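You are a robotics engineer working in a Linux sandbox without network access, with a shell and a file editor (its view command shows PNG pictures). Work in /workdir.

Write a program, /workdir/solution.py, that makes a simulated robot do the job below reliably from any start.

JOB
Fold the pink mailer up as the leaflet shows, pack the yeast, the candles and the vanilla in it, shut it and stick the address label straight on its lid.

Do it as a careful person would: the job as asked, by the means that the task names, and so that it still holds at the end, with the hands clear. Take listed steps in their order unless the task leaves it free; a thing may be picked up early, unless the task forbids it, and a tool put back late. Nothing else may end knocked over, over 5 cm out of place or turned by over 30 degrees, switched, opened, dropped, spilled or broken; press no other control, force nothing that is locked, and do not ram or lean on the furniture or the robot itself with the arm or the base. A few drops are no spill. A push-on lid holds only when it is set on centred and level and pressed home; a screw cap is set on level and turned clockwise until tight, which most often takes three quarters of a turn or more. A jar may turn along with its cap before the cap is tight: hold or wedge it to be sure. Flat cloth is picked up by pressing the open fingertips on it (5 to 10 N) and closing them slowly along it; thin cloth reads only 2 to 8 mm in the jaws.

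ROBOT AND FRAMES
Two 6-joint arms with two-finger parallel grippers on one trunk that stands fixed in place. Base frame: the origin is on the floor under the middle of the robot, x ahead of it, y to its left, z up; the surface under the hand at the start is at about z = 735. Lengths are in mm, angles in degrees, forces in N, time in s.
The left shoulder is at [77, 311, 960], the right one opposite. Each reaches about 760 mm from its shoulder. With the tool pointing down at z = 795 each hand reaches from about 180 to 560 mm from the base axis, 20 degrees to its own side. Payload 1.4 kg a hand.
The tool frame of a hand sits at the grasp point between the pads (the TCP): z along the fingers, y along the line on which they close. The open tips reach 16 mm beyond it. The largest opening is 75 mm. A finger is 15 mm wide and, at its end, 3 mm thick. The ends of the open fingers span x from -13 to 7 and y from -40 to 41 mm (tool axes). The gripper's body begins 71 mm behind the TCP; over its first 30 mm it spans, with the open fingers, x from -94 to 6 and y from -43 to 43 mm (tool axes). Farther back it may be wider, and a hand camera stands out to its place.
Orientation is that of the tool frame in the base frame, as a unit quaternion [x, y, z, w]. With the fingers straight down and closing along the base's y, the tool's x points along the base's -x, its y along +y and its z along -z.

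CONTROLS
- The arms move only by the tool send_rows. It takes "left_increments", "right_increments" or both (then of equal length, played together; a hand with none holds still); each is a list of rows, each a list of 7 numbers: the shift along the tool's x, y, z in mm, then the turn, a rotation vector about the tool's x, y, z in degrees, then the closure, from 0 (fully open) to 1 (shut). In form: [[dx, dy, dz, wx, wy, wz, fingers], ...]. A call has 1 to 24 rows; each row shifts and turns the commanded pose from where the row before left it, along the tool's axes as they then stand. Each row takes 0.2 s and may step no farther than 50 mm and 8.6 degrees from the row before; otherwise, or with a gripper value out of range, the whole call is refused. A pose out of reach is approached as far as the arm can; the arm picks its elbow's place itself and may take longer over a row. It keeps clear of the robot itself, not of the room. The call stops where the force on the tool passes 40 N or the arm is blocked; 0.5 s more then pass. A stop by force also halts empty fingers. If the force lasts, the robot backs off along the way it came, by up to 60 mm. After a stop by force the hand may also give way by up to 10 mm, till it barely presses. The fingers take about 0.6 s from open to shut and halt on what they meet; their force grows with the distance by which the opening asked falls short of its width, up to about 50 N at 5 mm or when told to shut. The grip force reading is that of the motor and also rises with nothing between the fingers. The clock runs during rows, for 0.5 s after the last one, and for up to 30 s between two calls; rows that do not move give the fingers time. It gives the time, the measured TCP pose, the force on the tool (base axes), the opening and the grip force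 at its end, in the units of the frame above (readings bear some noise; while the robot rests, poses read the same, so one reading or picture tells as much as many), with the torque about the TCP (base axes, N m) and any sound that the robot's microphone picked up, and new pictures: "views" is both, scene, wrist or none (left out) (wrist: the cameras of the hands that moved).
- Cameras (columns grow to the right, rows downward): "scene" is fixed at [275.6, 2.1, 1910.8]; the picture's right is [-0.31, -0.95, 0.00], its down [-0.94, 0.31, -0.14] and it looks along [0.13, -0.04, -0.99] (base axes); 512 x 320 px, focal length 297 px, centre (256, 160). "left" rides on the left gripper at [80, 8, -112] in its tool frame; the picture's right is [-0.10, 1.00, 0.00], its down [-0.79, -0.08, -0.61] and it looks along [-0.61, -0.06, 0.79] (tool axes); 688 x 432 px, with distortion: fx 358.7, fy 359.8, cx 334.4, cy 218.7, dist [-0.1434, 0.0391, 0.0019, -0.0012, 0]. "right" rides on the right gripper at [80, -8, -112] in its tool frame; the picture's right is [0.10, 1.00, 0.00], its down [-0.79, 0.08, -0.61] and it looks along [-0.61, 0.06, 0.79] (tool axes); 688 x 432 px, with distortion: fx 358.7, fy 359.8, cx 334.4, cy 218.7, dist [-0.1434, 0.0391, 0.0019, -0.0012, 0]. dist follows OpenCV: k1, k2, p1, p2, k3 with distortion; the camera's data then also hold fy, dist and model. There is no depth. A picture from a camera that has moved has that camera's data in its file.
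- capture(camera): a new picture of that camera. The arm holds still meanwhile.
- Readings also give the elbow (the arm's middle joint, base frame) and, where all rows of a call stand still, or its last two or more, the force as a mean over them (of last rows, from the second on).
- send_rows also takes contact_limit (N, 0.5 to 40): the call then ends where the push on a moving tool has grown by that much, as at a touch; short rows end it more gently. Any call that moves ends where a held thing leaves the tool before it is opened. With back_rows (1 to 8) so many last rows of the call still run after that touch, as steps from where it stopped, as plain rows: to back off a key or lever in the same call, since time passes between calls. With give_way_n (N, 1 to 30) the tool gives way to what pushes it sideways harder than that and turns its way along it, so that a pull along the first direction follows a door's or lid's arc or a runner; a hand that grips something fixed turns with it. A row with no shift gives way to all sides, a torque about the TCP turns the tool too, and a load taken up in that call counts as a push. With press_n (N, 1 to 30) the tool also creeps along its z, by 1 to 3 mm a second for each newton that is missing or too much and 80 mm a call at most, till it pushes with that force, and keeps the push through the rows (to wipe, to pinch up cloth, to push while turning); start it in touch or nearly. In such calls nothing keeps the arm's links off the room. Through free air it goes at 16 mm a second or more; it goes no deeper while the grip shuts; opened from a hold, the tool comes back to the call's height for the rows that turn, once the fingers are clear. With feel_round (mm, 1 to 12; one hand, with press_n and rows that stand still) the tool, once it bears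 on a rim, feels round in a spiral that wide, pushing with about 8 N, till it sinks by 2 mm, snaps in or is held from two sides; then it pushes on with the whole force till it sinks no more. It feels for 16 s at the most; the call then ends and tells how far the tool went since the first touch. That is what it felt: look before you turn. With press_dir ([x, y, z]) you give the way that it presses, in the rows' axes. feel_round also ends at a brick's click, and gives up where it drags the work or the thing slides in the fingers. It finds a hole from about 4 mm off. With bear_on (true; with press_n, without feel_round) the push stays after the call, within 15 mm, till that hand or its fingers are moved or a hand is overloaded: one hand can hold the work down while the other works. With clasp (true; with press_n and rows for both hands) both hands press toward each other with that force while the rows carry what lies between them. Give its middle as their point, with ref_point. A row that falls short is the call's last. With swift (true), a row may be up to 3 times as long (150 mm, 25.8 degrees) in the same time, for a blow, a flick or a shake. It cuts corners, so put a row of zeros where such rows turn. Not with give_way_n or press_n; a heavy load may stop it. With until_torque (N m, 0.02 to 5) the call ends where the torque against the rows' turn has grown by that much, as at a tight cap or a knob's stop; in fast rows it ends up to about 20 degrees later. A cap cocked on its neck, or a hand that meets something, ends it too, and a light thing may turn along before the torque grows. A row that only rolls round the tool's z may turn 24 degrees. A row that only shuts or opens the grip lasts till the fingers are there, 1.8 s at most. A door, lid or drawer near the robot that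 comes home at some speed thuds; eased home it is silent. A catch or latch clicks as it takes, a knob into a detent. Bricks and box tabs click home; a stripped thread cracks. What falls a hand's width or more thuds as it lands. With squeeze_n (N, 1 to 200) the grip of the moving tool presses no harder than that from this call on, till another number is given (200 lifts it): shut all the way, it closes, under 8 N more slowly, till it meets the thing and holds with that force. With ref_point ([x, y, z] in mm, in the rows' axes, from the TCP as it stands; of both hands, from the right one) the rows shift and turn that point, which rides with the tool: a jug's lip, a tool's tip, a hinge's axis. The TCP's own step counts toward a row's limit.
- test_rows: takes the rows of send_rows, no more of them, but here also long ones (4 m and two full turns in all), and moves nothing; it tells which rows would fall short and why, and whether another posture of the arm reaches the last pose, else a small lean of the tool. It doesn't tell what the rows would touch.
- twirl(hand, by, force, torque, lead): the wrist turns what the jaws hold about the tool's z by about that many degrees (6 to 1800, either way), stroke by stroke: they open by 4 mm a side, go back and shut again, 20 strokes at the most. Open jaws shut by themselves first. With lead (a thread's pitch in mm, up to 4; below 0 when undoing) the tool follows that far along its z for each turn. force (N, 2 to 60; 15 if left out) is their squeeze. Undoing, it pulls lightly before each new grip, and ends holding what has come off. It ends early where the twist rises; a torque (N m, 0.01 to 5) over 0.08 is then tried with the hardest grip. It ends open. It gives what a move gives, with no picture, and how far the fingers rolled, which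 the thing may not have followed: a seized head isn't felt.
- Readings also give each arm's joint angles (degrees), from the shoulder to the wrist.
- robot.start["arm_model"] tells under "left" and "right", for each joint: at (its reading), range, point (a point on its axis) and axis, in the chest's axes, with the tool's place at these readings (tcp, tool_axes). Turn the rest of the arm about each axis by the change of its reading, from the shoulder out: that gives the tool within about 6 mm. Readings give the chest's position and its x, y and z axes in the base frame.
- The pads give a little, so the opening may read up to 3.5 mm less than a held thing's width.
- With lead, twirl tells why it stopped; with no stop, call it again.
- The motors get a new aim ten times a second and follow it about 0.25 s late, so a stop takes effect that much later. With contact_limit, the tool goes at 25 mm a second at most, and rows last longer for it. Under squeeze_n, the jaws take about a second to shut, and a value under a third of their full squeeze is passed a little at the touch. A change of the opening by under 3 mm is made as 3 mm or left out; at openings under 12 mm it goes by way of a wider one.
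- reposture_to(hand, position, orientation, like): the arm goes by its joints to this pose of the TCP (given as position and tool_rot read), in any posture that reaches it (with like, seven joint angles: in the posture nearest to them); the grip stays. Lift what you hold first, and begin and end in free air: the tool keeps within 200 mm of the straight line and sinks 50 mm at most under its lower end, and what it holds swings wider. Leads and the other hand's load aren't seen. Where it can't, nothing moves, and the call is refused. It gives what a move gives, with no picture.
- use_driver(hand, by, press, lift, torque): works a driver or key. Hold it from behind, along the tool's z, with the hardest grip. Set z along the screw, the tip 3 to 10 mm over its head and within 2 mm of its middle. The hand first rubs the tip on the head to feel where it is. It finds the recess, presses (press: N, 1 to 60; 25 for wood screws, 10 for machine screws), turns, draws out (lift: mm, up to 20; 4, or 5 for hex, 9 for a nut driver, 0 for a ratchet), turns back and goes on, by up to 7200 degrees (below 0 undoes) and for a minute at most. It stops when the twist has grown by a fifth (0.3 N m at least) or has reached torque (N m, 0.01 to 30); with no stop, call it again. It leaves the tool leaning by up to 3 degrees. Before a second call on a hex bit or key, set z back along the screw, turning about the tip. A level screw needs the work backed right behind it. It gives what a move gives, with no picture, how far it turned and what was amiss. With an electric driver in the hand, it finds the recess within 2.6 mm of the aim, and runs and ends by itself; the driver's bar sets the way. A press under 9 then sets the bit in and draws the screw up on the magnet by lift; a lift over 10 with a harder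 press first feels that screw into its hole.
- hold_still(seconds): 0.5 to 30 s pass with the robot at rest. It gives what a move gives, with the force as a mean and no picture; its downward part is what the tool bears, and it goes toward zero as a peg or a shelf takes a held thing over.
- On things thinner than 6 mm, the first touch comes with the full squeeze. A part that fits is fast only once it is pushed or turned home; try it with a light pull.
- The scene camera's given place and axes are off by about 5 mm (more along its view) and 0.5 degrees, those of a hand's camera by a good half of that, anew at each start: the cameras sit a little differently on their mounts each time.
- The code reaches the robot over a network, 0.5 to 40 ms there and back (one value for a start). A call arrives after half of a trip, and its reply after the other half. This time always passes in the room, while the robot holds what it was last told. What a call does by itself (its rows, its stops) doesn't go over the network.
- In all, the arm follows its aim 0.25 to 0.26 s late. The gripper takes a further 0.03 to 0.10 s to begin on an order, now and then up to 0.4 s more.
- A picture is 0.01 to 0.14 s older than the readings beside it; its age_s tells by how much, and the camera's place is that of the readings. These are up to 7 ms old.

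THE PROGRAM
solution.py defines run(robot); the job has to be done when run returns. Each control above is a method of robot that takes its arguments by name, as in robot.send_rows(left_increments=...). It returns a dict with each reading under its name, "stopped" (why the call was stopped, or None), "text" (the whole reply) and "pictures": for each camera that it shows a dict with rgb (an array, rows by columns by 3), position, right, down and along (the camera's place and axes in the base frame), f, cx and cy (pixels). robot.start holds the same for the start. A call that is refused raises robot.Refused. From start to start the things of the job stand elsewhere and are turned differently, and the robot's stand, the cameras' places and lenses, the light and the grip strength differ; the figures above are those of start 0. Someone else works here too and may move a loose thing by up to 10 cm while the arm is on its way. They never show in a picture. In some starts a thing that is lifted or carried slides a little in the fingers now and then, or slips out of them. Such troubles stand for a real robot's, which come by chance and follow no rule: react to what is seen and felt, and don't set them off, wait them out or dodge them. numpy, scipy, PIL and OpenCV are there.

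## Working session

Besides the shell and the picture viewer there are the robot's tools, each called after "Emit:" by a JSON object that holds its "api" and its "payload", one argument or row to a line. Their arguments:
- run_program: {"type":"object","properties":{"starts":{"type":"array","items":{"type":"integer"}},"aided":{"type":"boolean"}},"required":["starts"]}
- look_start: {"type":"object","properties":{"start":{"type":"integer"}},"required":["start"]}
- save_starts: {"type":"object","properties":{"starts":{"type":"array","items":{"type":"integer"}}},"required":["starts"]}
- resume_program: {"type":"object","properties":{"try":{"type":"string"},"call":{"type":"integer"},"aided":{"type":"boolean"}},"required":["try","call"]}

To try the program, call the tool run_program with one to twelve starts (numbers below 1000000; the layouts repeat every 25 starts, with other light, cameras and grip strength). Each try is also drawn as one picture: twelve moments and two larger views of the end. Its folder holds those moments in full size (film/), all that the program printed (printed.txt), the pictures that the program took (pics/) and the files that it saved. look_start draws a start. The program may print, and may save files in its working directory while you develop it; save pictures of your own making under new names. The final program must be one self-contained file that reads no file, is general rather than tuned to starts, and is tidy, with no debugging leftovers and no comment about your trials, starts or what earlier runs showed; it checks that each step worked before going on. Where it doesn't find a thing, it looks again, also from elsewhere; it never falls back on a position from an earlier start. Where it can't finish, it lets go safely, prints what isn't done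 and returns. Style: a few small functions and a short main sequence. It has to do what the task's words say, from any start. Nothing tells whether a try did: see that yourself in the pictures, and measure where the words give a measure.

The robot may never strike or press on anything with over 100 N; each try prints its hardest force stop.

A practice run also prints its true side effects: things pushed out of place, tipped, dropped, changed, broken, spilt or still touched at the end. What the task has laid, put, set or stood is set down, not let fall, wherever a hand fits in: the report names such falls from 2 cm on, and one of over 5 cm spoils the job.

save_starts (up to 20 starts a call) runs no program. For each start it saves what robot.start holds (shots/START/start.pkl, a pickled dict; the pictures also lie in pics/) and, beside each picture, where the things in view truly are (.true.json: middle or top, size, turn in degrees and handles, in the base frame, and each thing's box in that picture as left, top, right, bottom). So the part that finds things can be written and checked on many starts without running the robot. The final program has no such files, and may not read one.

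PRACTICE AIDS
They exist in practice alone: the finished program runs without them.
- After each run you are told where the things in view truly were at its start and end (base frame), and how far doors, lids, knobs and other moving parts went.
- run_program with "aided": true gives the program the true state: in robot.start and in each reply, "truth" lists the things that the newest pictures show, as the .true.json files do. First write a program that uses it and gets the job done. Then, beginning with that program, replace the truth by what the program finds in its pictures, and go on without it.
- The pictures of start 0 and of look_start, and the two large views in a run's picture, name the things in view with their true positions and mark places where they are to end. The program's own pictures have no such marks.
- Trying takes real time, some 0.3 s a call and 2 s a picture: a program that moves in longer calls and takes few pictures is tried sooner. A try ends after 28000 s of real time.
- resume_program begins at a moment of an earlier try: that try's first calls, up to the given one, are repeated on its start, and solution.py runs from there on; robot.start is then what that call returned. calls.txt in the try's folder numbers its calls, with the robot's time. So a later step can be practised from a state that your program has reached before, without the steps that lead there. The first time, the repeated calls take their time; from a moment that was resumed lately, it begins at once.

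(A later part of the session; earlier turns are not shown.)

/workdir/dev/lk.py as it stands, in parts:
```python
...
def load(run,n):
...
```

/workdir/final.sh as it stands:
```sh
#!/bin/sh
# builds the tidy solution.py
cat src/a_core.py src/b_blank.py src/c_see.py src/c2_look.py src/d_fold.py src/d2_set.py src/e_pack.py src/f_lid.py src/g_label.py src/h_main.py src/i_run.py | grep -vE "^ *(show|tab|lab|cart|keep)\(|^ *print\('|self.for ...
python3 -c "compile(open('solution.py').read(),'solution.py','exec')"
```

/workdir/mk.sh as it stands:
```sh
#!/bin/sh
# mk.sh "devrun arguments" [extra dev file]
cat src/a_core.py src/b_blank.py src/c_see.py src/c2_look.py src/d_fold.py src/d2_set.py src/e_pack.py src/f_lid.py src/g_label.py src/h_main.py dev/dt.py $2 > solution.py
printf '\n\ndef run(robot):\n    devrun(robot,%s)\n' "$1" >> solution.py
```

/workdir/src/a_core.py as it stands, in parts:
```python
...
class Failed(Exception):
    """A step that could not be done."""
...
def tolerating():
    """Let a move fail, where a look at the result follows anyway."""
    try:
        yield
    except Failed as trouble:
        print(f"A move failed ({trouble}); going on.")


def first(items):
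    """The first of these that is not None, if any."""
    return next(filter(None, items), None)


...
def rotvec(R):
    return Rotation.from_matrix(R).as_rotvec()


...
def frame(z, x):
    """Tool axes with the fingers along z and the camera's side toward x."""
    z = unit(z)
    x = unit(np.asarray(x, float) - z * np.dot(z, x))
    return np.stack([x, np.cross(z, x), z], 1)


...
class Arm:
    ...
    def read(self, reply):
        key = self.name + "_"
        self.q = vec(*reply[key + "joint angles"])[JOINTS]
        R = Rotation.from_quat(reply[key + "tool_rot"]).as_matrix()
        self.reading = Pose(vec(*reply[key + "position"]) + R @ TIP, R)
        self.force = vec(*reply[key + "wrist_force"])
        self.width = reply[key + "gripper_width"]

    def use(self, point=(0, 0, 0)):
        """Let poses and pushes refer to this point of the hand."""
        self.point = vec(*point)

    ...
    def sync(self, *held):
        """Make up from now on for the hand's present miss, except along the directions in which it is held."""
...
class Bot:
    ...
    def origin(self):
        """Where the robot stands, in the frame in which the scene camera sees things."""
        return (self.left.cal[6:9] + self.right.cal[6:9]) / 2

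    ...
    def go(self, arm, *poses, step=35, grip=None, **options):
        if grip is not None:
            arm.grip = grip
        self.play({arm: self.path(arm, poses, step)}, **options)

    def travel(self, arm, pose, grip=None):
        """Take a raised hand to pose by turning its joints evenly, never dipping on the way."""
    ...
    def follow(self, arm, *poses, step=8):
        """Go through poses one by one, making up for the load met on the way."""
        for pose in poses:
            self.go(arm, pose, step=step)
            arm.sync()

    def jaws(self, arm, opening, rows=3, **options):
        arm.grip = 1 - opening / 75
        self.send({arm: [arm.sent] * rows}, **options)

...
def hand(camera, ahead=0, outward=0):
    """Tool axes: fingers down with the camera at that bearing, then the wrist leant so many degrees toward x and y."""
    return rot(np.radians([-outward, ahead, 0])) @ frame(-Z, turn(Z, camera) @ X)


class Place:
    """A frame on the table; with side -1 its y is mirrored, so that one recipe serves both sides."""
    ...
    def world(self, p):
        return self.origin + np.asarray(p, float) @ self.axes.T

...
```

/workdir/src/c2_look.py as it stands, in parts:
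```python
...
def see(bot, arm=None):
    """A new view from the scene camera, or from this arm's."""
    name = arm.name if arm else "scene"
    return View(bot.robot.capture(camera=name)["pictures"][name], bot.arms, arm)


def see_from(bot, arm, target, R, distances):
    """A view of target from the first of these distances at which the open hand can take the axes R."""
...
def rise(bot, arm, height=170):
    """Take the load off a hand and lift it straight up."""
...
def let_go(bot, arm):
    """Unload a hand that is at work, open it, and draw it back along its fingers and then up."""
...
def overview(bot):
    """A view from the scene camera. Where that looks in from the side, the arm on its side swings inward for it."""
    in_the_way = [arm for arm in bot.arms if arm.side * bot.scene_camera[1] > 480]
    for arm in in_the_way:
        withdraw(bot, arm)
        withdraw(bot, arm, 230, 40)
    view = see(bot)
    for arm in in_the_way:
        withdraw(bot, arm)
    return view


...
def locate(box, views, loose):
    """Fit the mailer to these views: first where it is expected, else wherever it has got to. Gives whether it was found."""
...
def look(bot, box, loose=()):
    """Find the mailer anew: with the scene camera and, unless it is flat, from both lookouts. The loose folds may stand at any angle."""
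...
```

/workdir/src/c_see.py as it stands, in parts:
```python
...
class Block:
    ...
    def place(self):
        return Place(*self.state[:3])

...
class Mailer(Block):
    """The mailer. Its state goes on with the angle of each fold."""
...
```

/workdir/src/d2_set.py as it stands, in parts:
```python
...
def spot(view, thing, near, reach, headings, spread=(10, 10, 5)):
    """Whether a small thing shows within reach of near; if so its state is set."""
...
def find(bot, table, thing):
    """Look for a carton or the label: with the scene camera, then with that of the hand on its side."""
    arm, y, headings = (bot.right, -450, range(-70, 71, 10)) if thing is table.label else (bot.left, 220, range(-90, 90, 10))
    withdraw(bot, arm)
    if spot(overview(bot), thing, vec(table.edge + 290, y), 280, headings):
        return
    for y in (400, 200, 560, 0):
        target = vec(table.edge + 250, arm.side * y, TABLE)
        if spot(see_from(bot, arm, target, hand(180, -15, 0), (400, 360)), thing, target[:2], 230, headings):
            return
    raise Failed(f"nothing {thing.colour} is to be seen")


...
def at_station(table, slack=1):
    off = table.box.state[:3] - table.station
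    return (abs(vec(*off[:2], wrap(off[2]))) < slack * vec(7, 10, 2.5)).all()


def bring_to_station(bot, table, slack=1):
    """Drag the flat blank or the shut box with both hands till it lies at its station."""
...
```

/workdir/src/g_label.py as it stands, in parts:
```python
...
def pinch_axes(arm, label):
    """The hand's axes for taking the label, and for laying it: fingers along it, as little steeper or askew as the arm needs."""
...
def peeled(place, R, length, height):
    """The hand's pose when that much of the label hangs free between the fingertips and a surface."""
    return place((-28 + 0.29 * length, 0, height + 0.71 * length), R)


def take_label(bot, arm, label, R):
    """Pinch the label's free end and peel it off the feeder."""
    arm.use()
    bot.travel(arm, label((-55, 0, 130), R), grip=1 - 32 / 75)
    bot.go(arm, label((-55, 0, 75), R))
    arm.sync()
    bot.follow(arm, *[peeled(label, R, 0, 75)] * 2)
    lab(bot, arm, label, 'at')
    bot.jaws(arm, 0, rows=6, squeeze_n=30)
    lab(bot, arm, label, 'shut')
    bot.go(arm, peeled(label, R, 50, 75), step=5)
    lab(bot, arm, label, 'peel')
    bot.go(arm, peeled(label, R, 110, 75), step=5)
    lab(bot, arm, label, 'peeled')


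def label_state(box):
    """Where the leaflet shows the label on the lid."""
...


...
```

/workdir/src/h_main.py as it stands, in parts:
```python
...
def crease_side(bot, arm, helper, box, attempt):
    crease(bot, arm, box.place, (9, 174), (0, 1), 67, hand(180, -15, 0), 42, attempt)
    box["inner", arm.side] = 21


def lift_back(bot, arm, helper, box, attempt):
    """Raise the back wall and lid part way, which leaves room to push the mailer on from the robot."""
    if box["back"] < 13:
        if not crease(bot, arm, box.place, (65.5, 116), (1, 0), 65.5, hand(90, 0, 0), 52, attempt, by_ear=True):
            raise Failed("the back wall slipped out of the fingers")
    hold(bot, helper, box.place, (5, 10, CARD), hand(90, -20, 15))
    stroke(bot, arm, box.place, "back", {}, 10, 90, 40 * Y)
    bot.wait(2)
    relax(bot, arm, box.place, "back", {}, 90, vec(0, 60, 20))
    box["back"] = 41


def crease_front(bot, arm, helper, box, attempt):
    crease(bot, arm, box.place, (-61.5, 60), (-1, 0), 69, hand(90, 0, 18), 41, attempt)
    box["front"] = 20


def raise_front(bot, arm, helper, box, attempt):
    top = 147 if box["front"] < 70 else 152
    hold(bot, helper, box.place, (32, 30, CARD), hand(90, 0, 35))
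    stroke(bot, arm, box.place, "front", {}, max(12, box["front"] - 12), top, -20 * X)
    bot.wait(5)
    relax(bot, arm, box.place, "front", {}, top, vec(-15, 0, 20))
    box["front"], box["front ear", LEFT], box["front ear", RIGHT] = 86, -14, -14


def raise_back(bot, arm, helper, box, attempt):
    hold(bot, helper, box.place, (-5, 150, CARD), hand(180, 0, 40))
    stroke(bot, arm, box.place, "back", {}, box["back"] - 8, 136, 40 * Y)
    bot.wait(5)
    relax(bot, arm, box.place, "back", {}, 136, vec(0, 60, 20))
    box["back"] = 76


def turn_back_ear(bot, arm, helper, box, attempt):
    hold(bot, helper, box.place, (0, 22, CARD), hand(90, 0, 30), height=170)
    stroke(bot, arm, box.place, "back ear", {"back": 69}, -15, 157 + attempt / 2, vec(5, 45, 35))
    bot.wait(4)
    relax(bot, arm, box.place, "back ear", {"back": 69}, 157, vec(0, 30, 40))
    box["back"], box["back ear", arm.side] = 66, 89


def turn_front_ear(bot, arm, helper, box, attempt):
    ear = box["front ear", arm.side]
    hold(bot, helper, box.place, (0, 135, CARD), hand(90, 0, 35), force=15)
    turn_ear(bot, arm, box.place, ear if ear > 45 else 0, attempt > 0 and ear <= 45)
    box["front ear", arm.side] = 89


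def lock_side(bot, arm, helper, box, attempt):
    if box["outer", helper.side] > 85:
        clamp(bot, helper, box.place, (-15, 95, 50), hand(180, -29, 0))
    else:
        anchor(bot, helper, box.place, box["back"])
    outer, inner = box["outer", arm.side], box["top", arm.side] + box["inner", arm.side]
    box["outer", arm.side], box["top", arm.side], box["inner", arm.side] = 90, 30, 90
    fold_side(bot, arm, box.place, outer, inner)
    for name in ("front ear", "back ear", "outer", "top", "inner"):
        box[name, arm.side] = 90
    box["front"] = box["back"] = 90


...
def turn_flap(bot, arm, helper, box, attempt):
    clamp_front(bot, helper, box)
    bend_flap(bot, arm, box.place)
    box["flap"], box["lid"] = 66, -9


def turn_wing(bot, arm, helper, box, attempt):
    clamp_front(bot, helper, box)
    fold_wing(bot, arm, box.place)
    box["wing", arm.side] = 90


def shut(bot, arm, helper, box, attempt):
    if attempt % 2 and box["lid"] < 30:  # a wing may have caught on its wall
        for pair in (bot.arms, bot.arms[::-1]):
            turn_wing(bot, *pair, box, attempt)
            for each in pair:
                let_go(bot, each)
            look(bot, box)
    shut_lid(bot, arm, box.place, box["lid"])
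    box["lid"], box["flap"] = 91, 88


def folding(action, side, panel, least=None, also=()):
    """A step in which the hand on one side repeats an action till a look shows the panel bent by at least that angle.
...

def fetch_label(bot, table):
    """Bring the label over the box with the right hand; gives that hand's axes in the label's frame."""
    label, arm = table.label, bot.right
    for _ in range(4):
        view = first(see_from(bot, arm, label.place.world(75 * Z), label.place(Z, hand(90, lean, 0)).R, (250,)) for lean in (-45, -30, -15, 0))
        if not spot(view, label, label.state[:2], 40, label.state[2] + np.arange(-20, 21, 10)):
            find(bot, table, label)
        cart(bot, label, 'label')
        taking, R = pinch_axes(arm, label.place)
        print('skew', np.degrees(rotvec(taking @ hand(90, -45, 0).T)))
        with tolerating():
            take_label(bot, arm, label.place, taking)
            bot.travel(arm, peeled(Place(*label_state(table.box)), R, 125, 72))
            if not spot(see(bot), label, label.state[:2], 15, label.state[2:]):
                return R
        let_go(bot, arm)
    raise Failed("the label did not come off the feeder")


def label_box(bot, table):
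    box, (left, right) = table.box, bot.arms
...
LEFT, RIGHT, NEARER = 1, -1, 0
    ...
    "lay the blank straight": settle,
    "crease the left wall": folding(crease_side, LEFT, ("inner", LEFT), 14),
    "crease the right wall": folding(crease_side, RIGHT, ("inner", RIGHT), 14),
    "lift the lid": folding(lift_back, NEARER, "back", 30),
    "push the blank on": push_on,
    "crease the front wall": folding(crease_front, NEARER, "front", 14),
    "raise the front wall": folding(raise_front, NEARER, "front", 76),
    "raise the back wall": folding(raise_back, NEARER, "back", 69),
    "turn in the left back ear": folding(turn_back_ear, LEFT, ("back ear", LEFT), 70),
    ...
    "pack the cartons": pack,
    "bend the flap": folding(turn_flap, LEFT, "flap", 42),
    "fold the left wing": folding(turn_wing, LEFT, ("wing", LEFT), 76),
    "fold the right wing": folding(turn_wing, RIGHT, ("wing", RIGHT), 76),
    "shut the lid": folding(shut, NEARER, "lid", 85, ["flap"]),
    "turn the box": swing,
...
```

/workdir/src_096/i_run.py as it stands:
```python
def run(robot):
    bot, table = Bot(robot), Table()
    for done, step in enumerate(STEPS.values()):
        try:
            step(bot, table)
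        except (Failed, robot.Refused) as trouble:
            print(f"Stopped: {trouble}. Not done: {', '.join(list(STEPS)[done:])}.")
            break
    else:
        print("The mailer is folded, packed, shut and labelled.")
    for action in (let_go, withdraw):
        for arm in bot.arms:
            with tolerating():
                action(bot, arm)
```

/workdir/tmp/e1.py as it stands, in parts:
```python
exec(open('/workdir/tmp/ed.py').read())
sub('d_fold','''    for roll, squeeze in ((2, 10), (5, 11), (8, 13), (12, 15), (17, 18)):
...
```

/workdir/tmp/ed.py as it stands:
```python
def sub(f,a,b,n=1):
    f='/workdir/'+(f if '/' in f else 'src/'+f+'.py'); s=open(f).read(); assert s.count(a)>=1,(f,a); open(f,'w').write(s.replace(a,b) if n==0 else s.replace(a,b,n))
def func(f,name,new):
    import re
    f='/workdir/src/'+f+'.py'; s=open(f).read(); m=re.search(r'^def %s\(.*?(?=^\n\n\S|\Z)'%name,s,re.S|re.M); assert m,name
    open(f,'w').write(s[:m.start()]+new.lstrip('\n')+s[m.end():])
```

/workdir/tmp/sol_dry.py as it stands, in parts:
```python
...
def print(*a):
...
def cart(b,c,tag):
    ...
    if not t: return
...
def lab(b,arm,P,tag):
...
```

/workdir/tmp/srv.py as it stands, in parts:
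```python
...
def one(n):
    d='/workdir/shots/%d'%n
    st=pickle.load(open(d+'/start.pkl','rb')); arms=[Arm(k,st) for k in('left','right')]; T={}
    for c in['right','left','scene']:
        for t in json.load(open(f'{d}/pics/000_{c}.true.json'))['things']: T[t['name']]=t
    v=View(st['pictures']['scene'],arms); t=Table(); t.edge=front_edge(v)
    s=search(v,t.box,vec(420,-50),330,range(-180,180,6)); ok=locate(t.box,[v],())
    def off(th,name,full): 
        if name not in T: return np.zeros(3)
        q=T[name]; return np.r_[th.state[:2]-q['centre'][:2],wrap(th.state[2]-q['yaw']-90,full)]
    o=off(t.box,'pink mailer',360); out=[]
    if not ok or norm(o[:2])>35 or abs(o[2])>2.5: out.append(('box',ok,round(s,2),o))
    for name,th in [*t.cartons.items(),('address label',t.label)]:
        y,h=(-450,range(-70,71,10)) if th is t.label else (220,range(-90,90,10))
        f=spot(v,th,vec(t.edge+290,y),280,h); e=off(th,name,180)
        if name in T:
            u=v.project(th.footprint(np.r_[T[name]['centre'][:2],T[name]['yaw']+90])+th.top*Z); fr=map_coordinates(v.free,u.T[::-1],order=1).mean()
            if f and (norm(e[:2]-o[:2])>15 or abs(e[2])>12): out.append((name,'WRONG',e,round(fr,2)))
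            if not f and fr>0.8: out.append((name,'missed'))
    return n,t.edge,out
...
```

View /workdir/tmp/a.png

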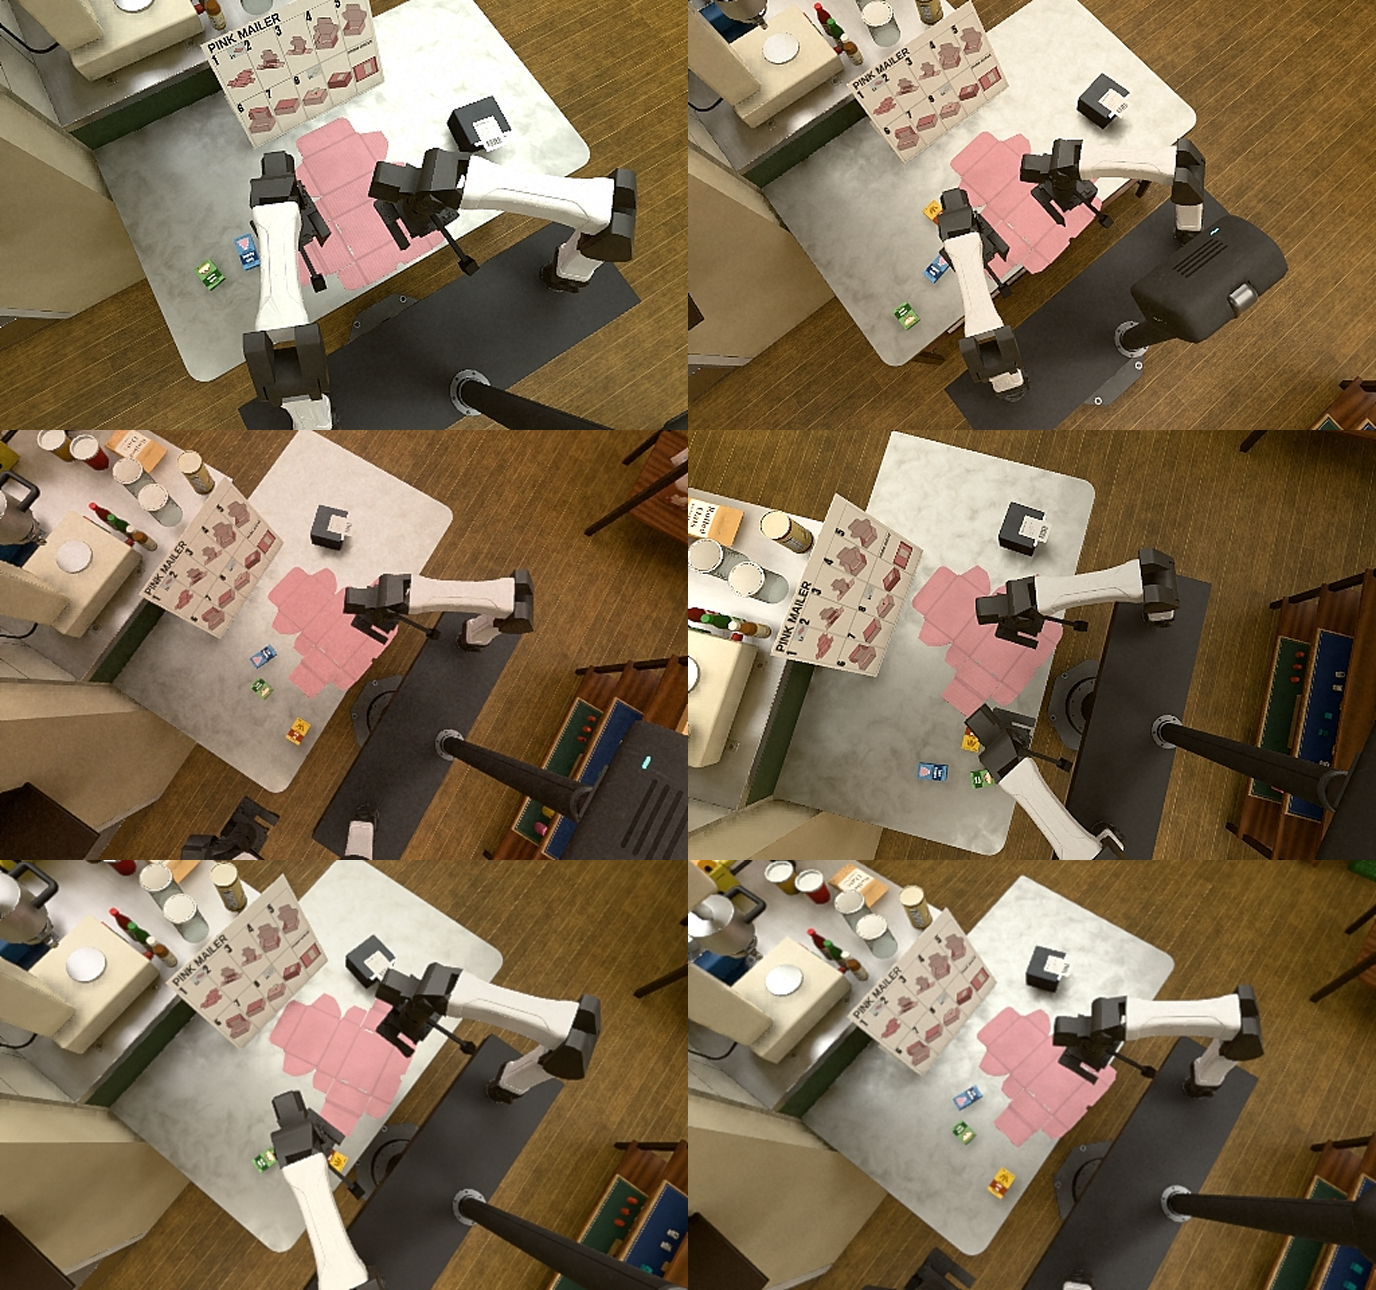

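```bash
cd /workdir && python3 - <<'E'
import json
print([ [t['yaw']+90 for c in('scene','right') for t in json.load(open(f'shots/{n}/pics/000_{c}.true.json'))['things'] if t['name']=='address label'][:1] for n in range(1000,1025)])
exec(open('tmp/ed.py').read())
sub('d2_set','range(-70, 71, 10)','range(-45, 46, 9)')
# goals
sub('h_main','''    box["inner", arm.side] = 21\n''','')
sub('h_main','''    box["back"] = 41\n''','')
sub('h_main','''    box["front"] = 20\n''','')
sub('h_main','''box["front"], box["front ear", LEFT], box["front ear", RIGHT] = 86, -14, -14''','''box["front ear", LEFT] = box["front ear", RIGHT] = -14''')
sub('h_main','''    box["back"] = 76\n''','')
sub('h_main','''box["back"], box["back ear", arm.side] = 66, 89''','''box["back"] = 66''')
sub('h_main','''    box["front ear", arm.side] = 89\n''','')
sub('h_main','''    box["outer", arm.side], box["top", arm.side], box["inner", arm.side] = 90, 30, 90\n''','''    box["top", arm.side] = 30\n''')
sub('h_main','''("front ear", "back ear", "outer", "top", "inner")''','''("front ear", "back ear", "top")''')
sub('h_main','''box["flap"], box["lid"] = 66, -9''','''box["lid"] = -9''')
sub('h_main','''    box["wing", arm.side] = 90\n''','''    box["lid"] = -9\n''')
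sub('h_main','''    box["lid"], box["flap"] = 91, 88\n''','')
func('h_main','folding','''def folding(action, side, goals, least=None):
    """A step in which the hand on one side repeats an action that should leave some folds at these goals.

    It is done when a look shows the first of them bent by at least that angle. With no angle given, the action itself tells.
    """
    panel = next(iter(goals))

    def step(bot, table):
        box = table.box
        for attempt in range(8):
            if max(box["outer", LEFT], box["outer", RIGHT]) < 10 and not at_station(table, 1.5):
                bring_to_station(bot, table)
            arm, helper = bot.arms[::side or (LEFT if box.state[1] > bot.origin[1] else RIGHT)]
            sure = False
            with tolerating():
                action(bot, arm, helper, box, attempt)
                sure = not least
            let_go(bot, arm)
            let_go(bot, helper)
            for name, angle in goals.items():
                box[name] = angle
            look(bot, box, [] if sure else list(goals))
            if sure or least and box[panel] >= least - 0.5 * attempt:
                if goals[panel] > 80:
                    box[panel] = goals[panel]
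                return
        raise Failed(f"the fold stays at {box[panel]:.0f} degrees")

    return step
''')
s=open('src/h_main.py').read()
for a,b in [('("inner", LEFT), 14)','{("inner", LEFT): 21}, 14)'),('("inner", RIGHT), 14)','{("inner", RIGHT): 21}, 14)'),('NEARER, "back", 30)','NEARER, {"back": 41}, 30)'),
 ('NEARER, "front", 14)','NEARER, {"front": 20}, 14)'),('NEARER, "front", 76)','NEARER, {"front": 86}, 76)'),('NEARER, "back", 69)','NEARER, {"back": 76}, 69)'),
 ('LEFT, "flap", 42)','LEFT, {"flap": 66}, 42)'),('NEARER, "lid", 85, ["flap"])','NEARER, {"lid": 91, "flap": 88}, 87.5)')]+[
 (a%{'s':k},b%{'s':k}) for k in('LEFT','RIGHT') for a,b in [('("back ear", %(s)s), 70)','{("back ear", %(s)s): 89}, 70)'),('("front ear", %(s)s), 60)','{("front ear", %(s)s): 89}, 60)'),
 ('("outer", %(s)s), also=[("inner", %(s)s)])','{("outer", %(s)s): 90, ("inner", %(s)s): 90})'),('("wing", %(s)s), 76)','{("wing", %(s)s): 90}, 76)')]]:
    assert a in s,a; s=s.replace(a,b)
open('src/h_main.py','w').write(s)
E
tail -27 src/h_main.py; cat dev/lk.py
```

```text
[[-35.0], [10.0], [-24.0], [21.0], [17.0], [-10.0], [-5.0], [-4.0], [-12.0], [21.0], [-28.0], [-7.0], [-14.0], [-4.0], [18.0], [2.0], [-36.0], [-8.0], [10.0], [22.0], [-2.0], [22.0], [-22.0], [20.0], [37.0]]

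LEFT, RIGHT, NEARER = 1, -1, 0
STEPS = {
    "find the things": survey,
    "move the cartons aside": clear_station,
    "lay the blank straight": settle,
    "crease the left wall": folding(crease_side, LEFT, {("inner", LEFT): 21}, 14),
    "crease the right wall": folding(crease_side, RIGHT, {("inner", RIGHT): 21}, 14),
    "lift the lid": folding(lift_back, NEARER, {"back": 41}, 30),
    "push the blank on": push_on,
    "crease the front wall": folding(crease_front, NEARER, {"front": 20}, 14),
    "raise the front wall": folding(raise_front, NEARER, {"front": 86}, 76),
    "raise the back wall": folding(raise_back, NEARER, {"back": 76}, 69),
    "turn in the left back ear": folding(turn_back_ear, LEFT, {("back ear", LEFT): 89}, 70),
    "turn in the right back ear": folding(turn_back_ear, RIGHT, {("back ear", RIGHT): 89}, 70),
    "turn in the left front ear": folding(turn_front_ear, LEFT, {("front ear", LEFT): 89}, 60),
    "turn in the right front ear": folding(turn_front_ear, RIGHT, {("front ear", RIGHT): 89}, 60),
    "lock the left wall": folding(lock_side, LEFT, {("outer", LEFT): 90, ("inner", LEFT): 90}),
    "lock the right wall": folding(lock_side, RIGHT, {("outer", RIGHT): 90, ("inner", RIGHT): 90}),
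    "pack the cartons": pack,
    "bend the flap": folding(turn_flap, LEFT, {"flap": 66}, 42),
    "fold the left wing": folding(turn_wing, LEFT, {("wing", LEFT): 90}, 76),
    "fold the right wing": folding(turn_wing, RIGHT, {("wing", RIGHT): 90}, 76),
    "shut the lid": folding(shut, NEARER, {"lid": 91, "flap": 88}, 87.5),
    "turn the box": swing,
    "stick on the label": label_box,
}
exec(open('/workdir/dev/off.py').read())
ABBR=dict(zip(FOLDS,'F B lid flap eLF eLB wL Lo Lt Li eRF eRB wR Ro Rt Ri'.split()))
def load(run,n):
    import glob
    d=glob.glob('/workdir/runs/%s'%run)[0]; st=pickle.load(open(d+'/start.pkl','rb'))
    seen,before,true,step=pickle.load(open(d+'/look%02d.pkl'%n,'rb'))[:4]; views=[]
    for p,states,name in seen:
        arms=[Arm(k,st) for k in('left','right')]
        for a,s in zip(arms,states): a.__dict__.update({k:Pose(*v) if isinstance(v,tuple) else v for k,v in s.items()})
        p=dict(p); p['rgb']=cv2.imdecode(p['rgb'],1); v=View(p,arms,dict(left=arms[0],right=arms[1]).get(name))
        v.rgb=cv2.undistort(p['rgb'],v.lens,vec(*p.get('dist',[0]*5))); v.name=name; views.append(v)
    return views,before,true,step
def draw(views,*states,name='tmp/a.png',mask=False):
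    I=[]; box=Mailer()
    for v in views:
        im=v.rgb[...,::-1].copy() if not mask else cv2.cvtColor(np.uint8(v.evidence('pink')*127+128),cv2.COLOR_GRAY2BGR); k=688/im.shape[1]; im=cv2.resize(im,(688,432))
        for s,c in zip(states,[(0,200,0),(255,0,0),(0,0,255)]):
            for o in box.outlines(v,s): cv2.polylines(im,[np.int32(np.clip((o+.5)*k-.5,-3e3,3e3)*16)],True,c,1,cv2.LINE_AA,4)
        I.append(im)
    if len(I)%2: I.append(I[0]*0)
    cv2.imwrite('/workdir/'+name,np.vstack([np.hstack(I[i:i+2]) for i in range(0,len(I),2)]))
def diff(s,true):
    d=wrap(s-true); return '%s '%d[:3]+' '.join('%s=%.0f%s'%(ABBR[n],t,'(%+.0f)'%e if abs(e)>2.5 else '') for n,t,e in zip(FOLDS,true[3:],d[3:]) if abs(e)>2.5)
```

```bash
cd /workdir && python3 - <<'E'
exec(open('tmp/ed.py').read())
func('g_label','take_label','''def take_label(bot, arm, label, R):
    """Bend the label's free end up with one finger, pinch it and peel it off the feeder."""
    arm.use()
    bot.travel(arm, label((-55, 0, 130), R), grip=1 - 32 / 75)
    bot.go(arm, label((-55, 0, 75), R))
    arm.sync()
    bot.follow(arm, *[peeled(label, R, 0, 75)] * 2)
    lab(bot, arm, label, 'at')
    bot.go(arm, *[peeled(label, R, 14, 75)] * 2, step=5, grip=1 - 14 / 75)
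    lab(bot, arm, label, 'bent')
    bot.jaws(arm, 0, rows=6, squeeze_n=30)
    lab(bot, arm, label, 'shut')
    bot.go(arm, peeled(label, R, 50, 75), step=5)
    lab(bot, arm, label, 'peel')
    bot.go(arm, peeled(label, R, 110, 75), step=5)
    lab(bot, arm, label, 'peeled')
''')
func('h_main','fetch_label','''def fetch_label(bot, table):
    """Bring the label over the box with the right hand; gives that hand's axes in the label's frame."""
    label, arm = table.label, bot.right
    for attempt in range(5):
        view = first(see_from(bot, arm, label.place.world(75 * Z), label.place(Z, hand(90, lean, 0)).R, (250,)) for lean in (-45, -30, -15, 0))
        if not spot(view, label, label.state[:2], 40, label.state[2] + np.arange(-20, 21, 10)):
            find(bot, table, label)
            if attempt == 0:
                continue
        cart(bot, label, 'label')
        taking, R = pinch_axes(arm, label.place)
        print('skew', np.degrees(rotvec(taking @ hand(90, -45, 0).T)))
        with tolerating():
            take_label(bot, arm, label.place, taking)
        rise(bot, arm)
        bot.travel(arm, peeled(Place(*label_state(table.box)), R, 125, 72), grip=1)
        if not spot(see(bot), label, label.state[:2], 15, label.state[2:]):
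            return R
    raise Failed("the label did not come off the feeder")
''')
sub('i_run','except (Failed, robot.Refused) as trouble','except Exception as trouble')
E
sh final.sh; cat dev/off.py | head -5; cat > tmp/neg.py <<'E'
exec(open('/workdir/dev/lk.py').read())
import glob
from multiprocessing import Pool
cv2.setNumThreads(1)
NEXT={'crease the left wall':{('inner',-1):21},'crease the right wall':{'back':41},'lift the lid':{'front':20},'crease the front wall':{'front':86},'raise the front wall':{'back':76},'raise the back wall':{('back ear',1):89},
'turn in the left back ear':{('back ear',-1):89},'turn in the right back ear':{('front ear',1):89},'turn in the left front ear':{('front ear',-1):89},'turn in the right front ear':{('outer',1):90,('inner',1):90},
'lock the left wall':{('outer',-1):90,('inner',-1):90},'pack the cartons':{'flap':66},'bend the flap':{('wing',1):90},'fold the left wing':{('wing',-1):90},'fold the right wing':{'lid':91,'flap':88}}
def one(r):
    out=[]
    for n in range(1,len(glob.glob(r+'/look*.pkl'))+1):
        if pickle.load(open(r+'/look%02d.pkl'%n,'rb'))[3] not in NEXT: continue
        V,before,true,step=load(r.split('/')[-1],n)
        if len(V)!=3: continue
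        box=Mailer(); box.state=true.copy(); g=NEXT[step]; t=[box[k] for k in g]
        for k in g: box[k]=g[k]
        ok=locate(box,[V[2],V[0],V[1]],list(g)); out.append((step,'/'.join('%.0f'%(box[k]-x) for k,x in zip(g,t)) if ok else 'X'))
    return out
S={}
for o in Pool(2).map(one,sorted(glob.glob('/workdir/runs/093_*'))):
    for s,e in o: S.setdefault(s,[]).append(e)
for s in S: print(NEXT[s],*S[s])
E
time OMP_NUM_THREADS=1 python3 tmp/neg.py
```

```text
import sys,pickle,time,json
for f in 'a_core b_blank c_see c2_look'.split(): exec(compile(open(f'/workdir/src/{f}.py').read(),f,'exec'))
np.set_printoptions(precision=1,suppress=True,linewidth=200)
def truth(i):
    T={}
{('inner', -1): 21} -2 -1 0 -1 -1 -3 -2 0 -1 -1 -0 -1
{'back': 41} 1 1 0 1 1 0 1 0 1 1 0 0
{'front': 20} -2 1 2 2 2 -1 -0 -1 2 -1 -2 -1 -1 -1 -1 -0 2 -1 -1 -1 -1 -2 -2 -2
{'front': 86} -2 -2 -1 -3 -1 -2 -0 -1 -0 -1 -1 -0 -2 -1 -3
{'back': 76} -0 -1 -0 -0 -1 0 -1 -0 0 0 -1 0 1 2 1 -0
{('back ear', 1): 89} -1 -1 0 -1 -0 -0 -1 -0 -0 X -0 -1
{('back ear', -1): 89} -1 -1 -1 -0 -0 -0 -1 -1 -1 -1 -1 -0
{('front ear', 1): 89} 29 27 28 36 32 26 25 31 33 33 31 25
{('front ear', -1): 89} 27 26 30 35 27 27 26 21 29 26 28 30
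{('outer', 1): 90, ('inner', 1): 90} -0/-2 -1/-0 0/-5 -2/-2 -0/-3 -1/-2 -1/-1 -0/-2 -0/-5 -1/-0 -0/-3 -0/-3
{('outer', -1): 90, ('inner', -1): 90} -0/-2 0/-0 -1/0 1/-2 -0/-2 -0/-3 -0/-2 -1/-3 2/-5 -0/-3 0/-4 -0/-0
{'flap': 66} 1 -4 -1 -1 -2 -3 21 -3 -1 -2 -5 -4 -2 -6
{('wing', 1): 90} 1 2 2 1 3 0 1 1 1 1 2 2
{('wing', -1): 90} 2 4 3 2 4 3 2 6 3 2 4 2
{'lid': 91, 'flap': 88} 0/15 -0/22 -0/10 0/10 -0/23 1/17 0/22 0/6 1/-6 0/-5 -0/-2 0/-2
real	1m13.021s
user	2m14.145s
sys	0m0.283s
```

```bash
cd /workdir && python3 - <<'E'
exec(open('tmp/ed.py').read())
sub('h_main','''        rise(bot, arm)
        bot.travel(arm, peeled''','''        with tolerating():
            rise(bot, arm)
        bot.travel(arm, peeled''')
E
sh mk.sh ""; cp solution.py tmp/sol_dry.py; python3 dev/dry2.py 0 16 24 112 1011 2>&1 | cut -c1-700; sh mk.sh "truth=False"
```

```text
## 0 t=1203 calls 741 pics 125 edge 284 station [372. -36.   0.] hanging [0. 0. 0.] [92. 51.  0.] views 9 11 10 10
   shut the lid/shut_lid r J3 3
## 16 t=1178 calls 728 pics 125 edge 248 station [372.   -1.3   0. ] hanging [0. 0. 0.] [92. 51.  0.] views 10 11 10 10
   shut the lid/shut_lid r J3 3
## 24 t=1171 calls 720 pics 121 edge 252 station [372. -42.   0.] hanging [0. 0. 0.] [92. 51.  0.] views 7 10 10 10
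   shut the lid/shut_lid r J3 3
## 112 t=1270 calls 758 pics 124 edge 204 station [364. -42.   0.] hanging [0. 0. 0.] [92. 51.  0.] views 9 10 10 10
   find the things/withdraw r J3 5; find the things/withdraw r keepout 133; shut the lid/shut_lid r J3 3; stick on the label/withdraw r keepout 133
## 1011 t=1227 calls 744 pics 124 edge 260 station [372.  25.   0.] hanging [0. 0. 0.] [92. 51.  0.] views 9 11 10 10
   find the things/withdraw l keepout 133; raise the front wall/stroke l keepout 150; shut the lid/shut_lid l J3 3; stick on the label/withdraw l keepout 134
```

```bash
cd /workdir && sed -i 's/withdraw(bot, arm, 230, 40)/withdraw(bot, arm, 240, 45)/' src/c2_look.py && sh mk.sh "truth=False"
```

```text
(no output)
```

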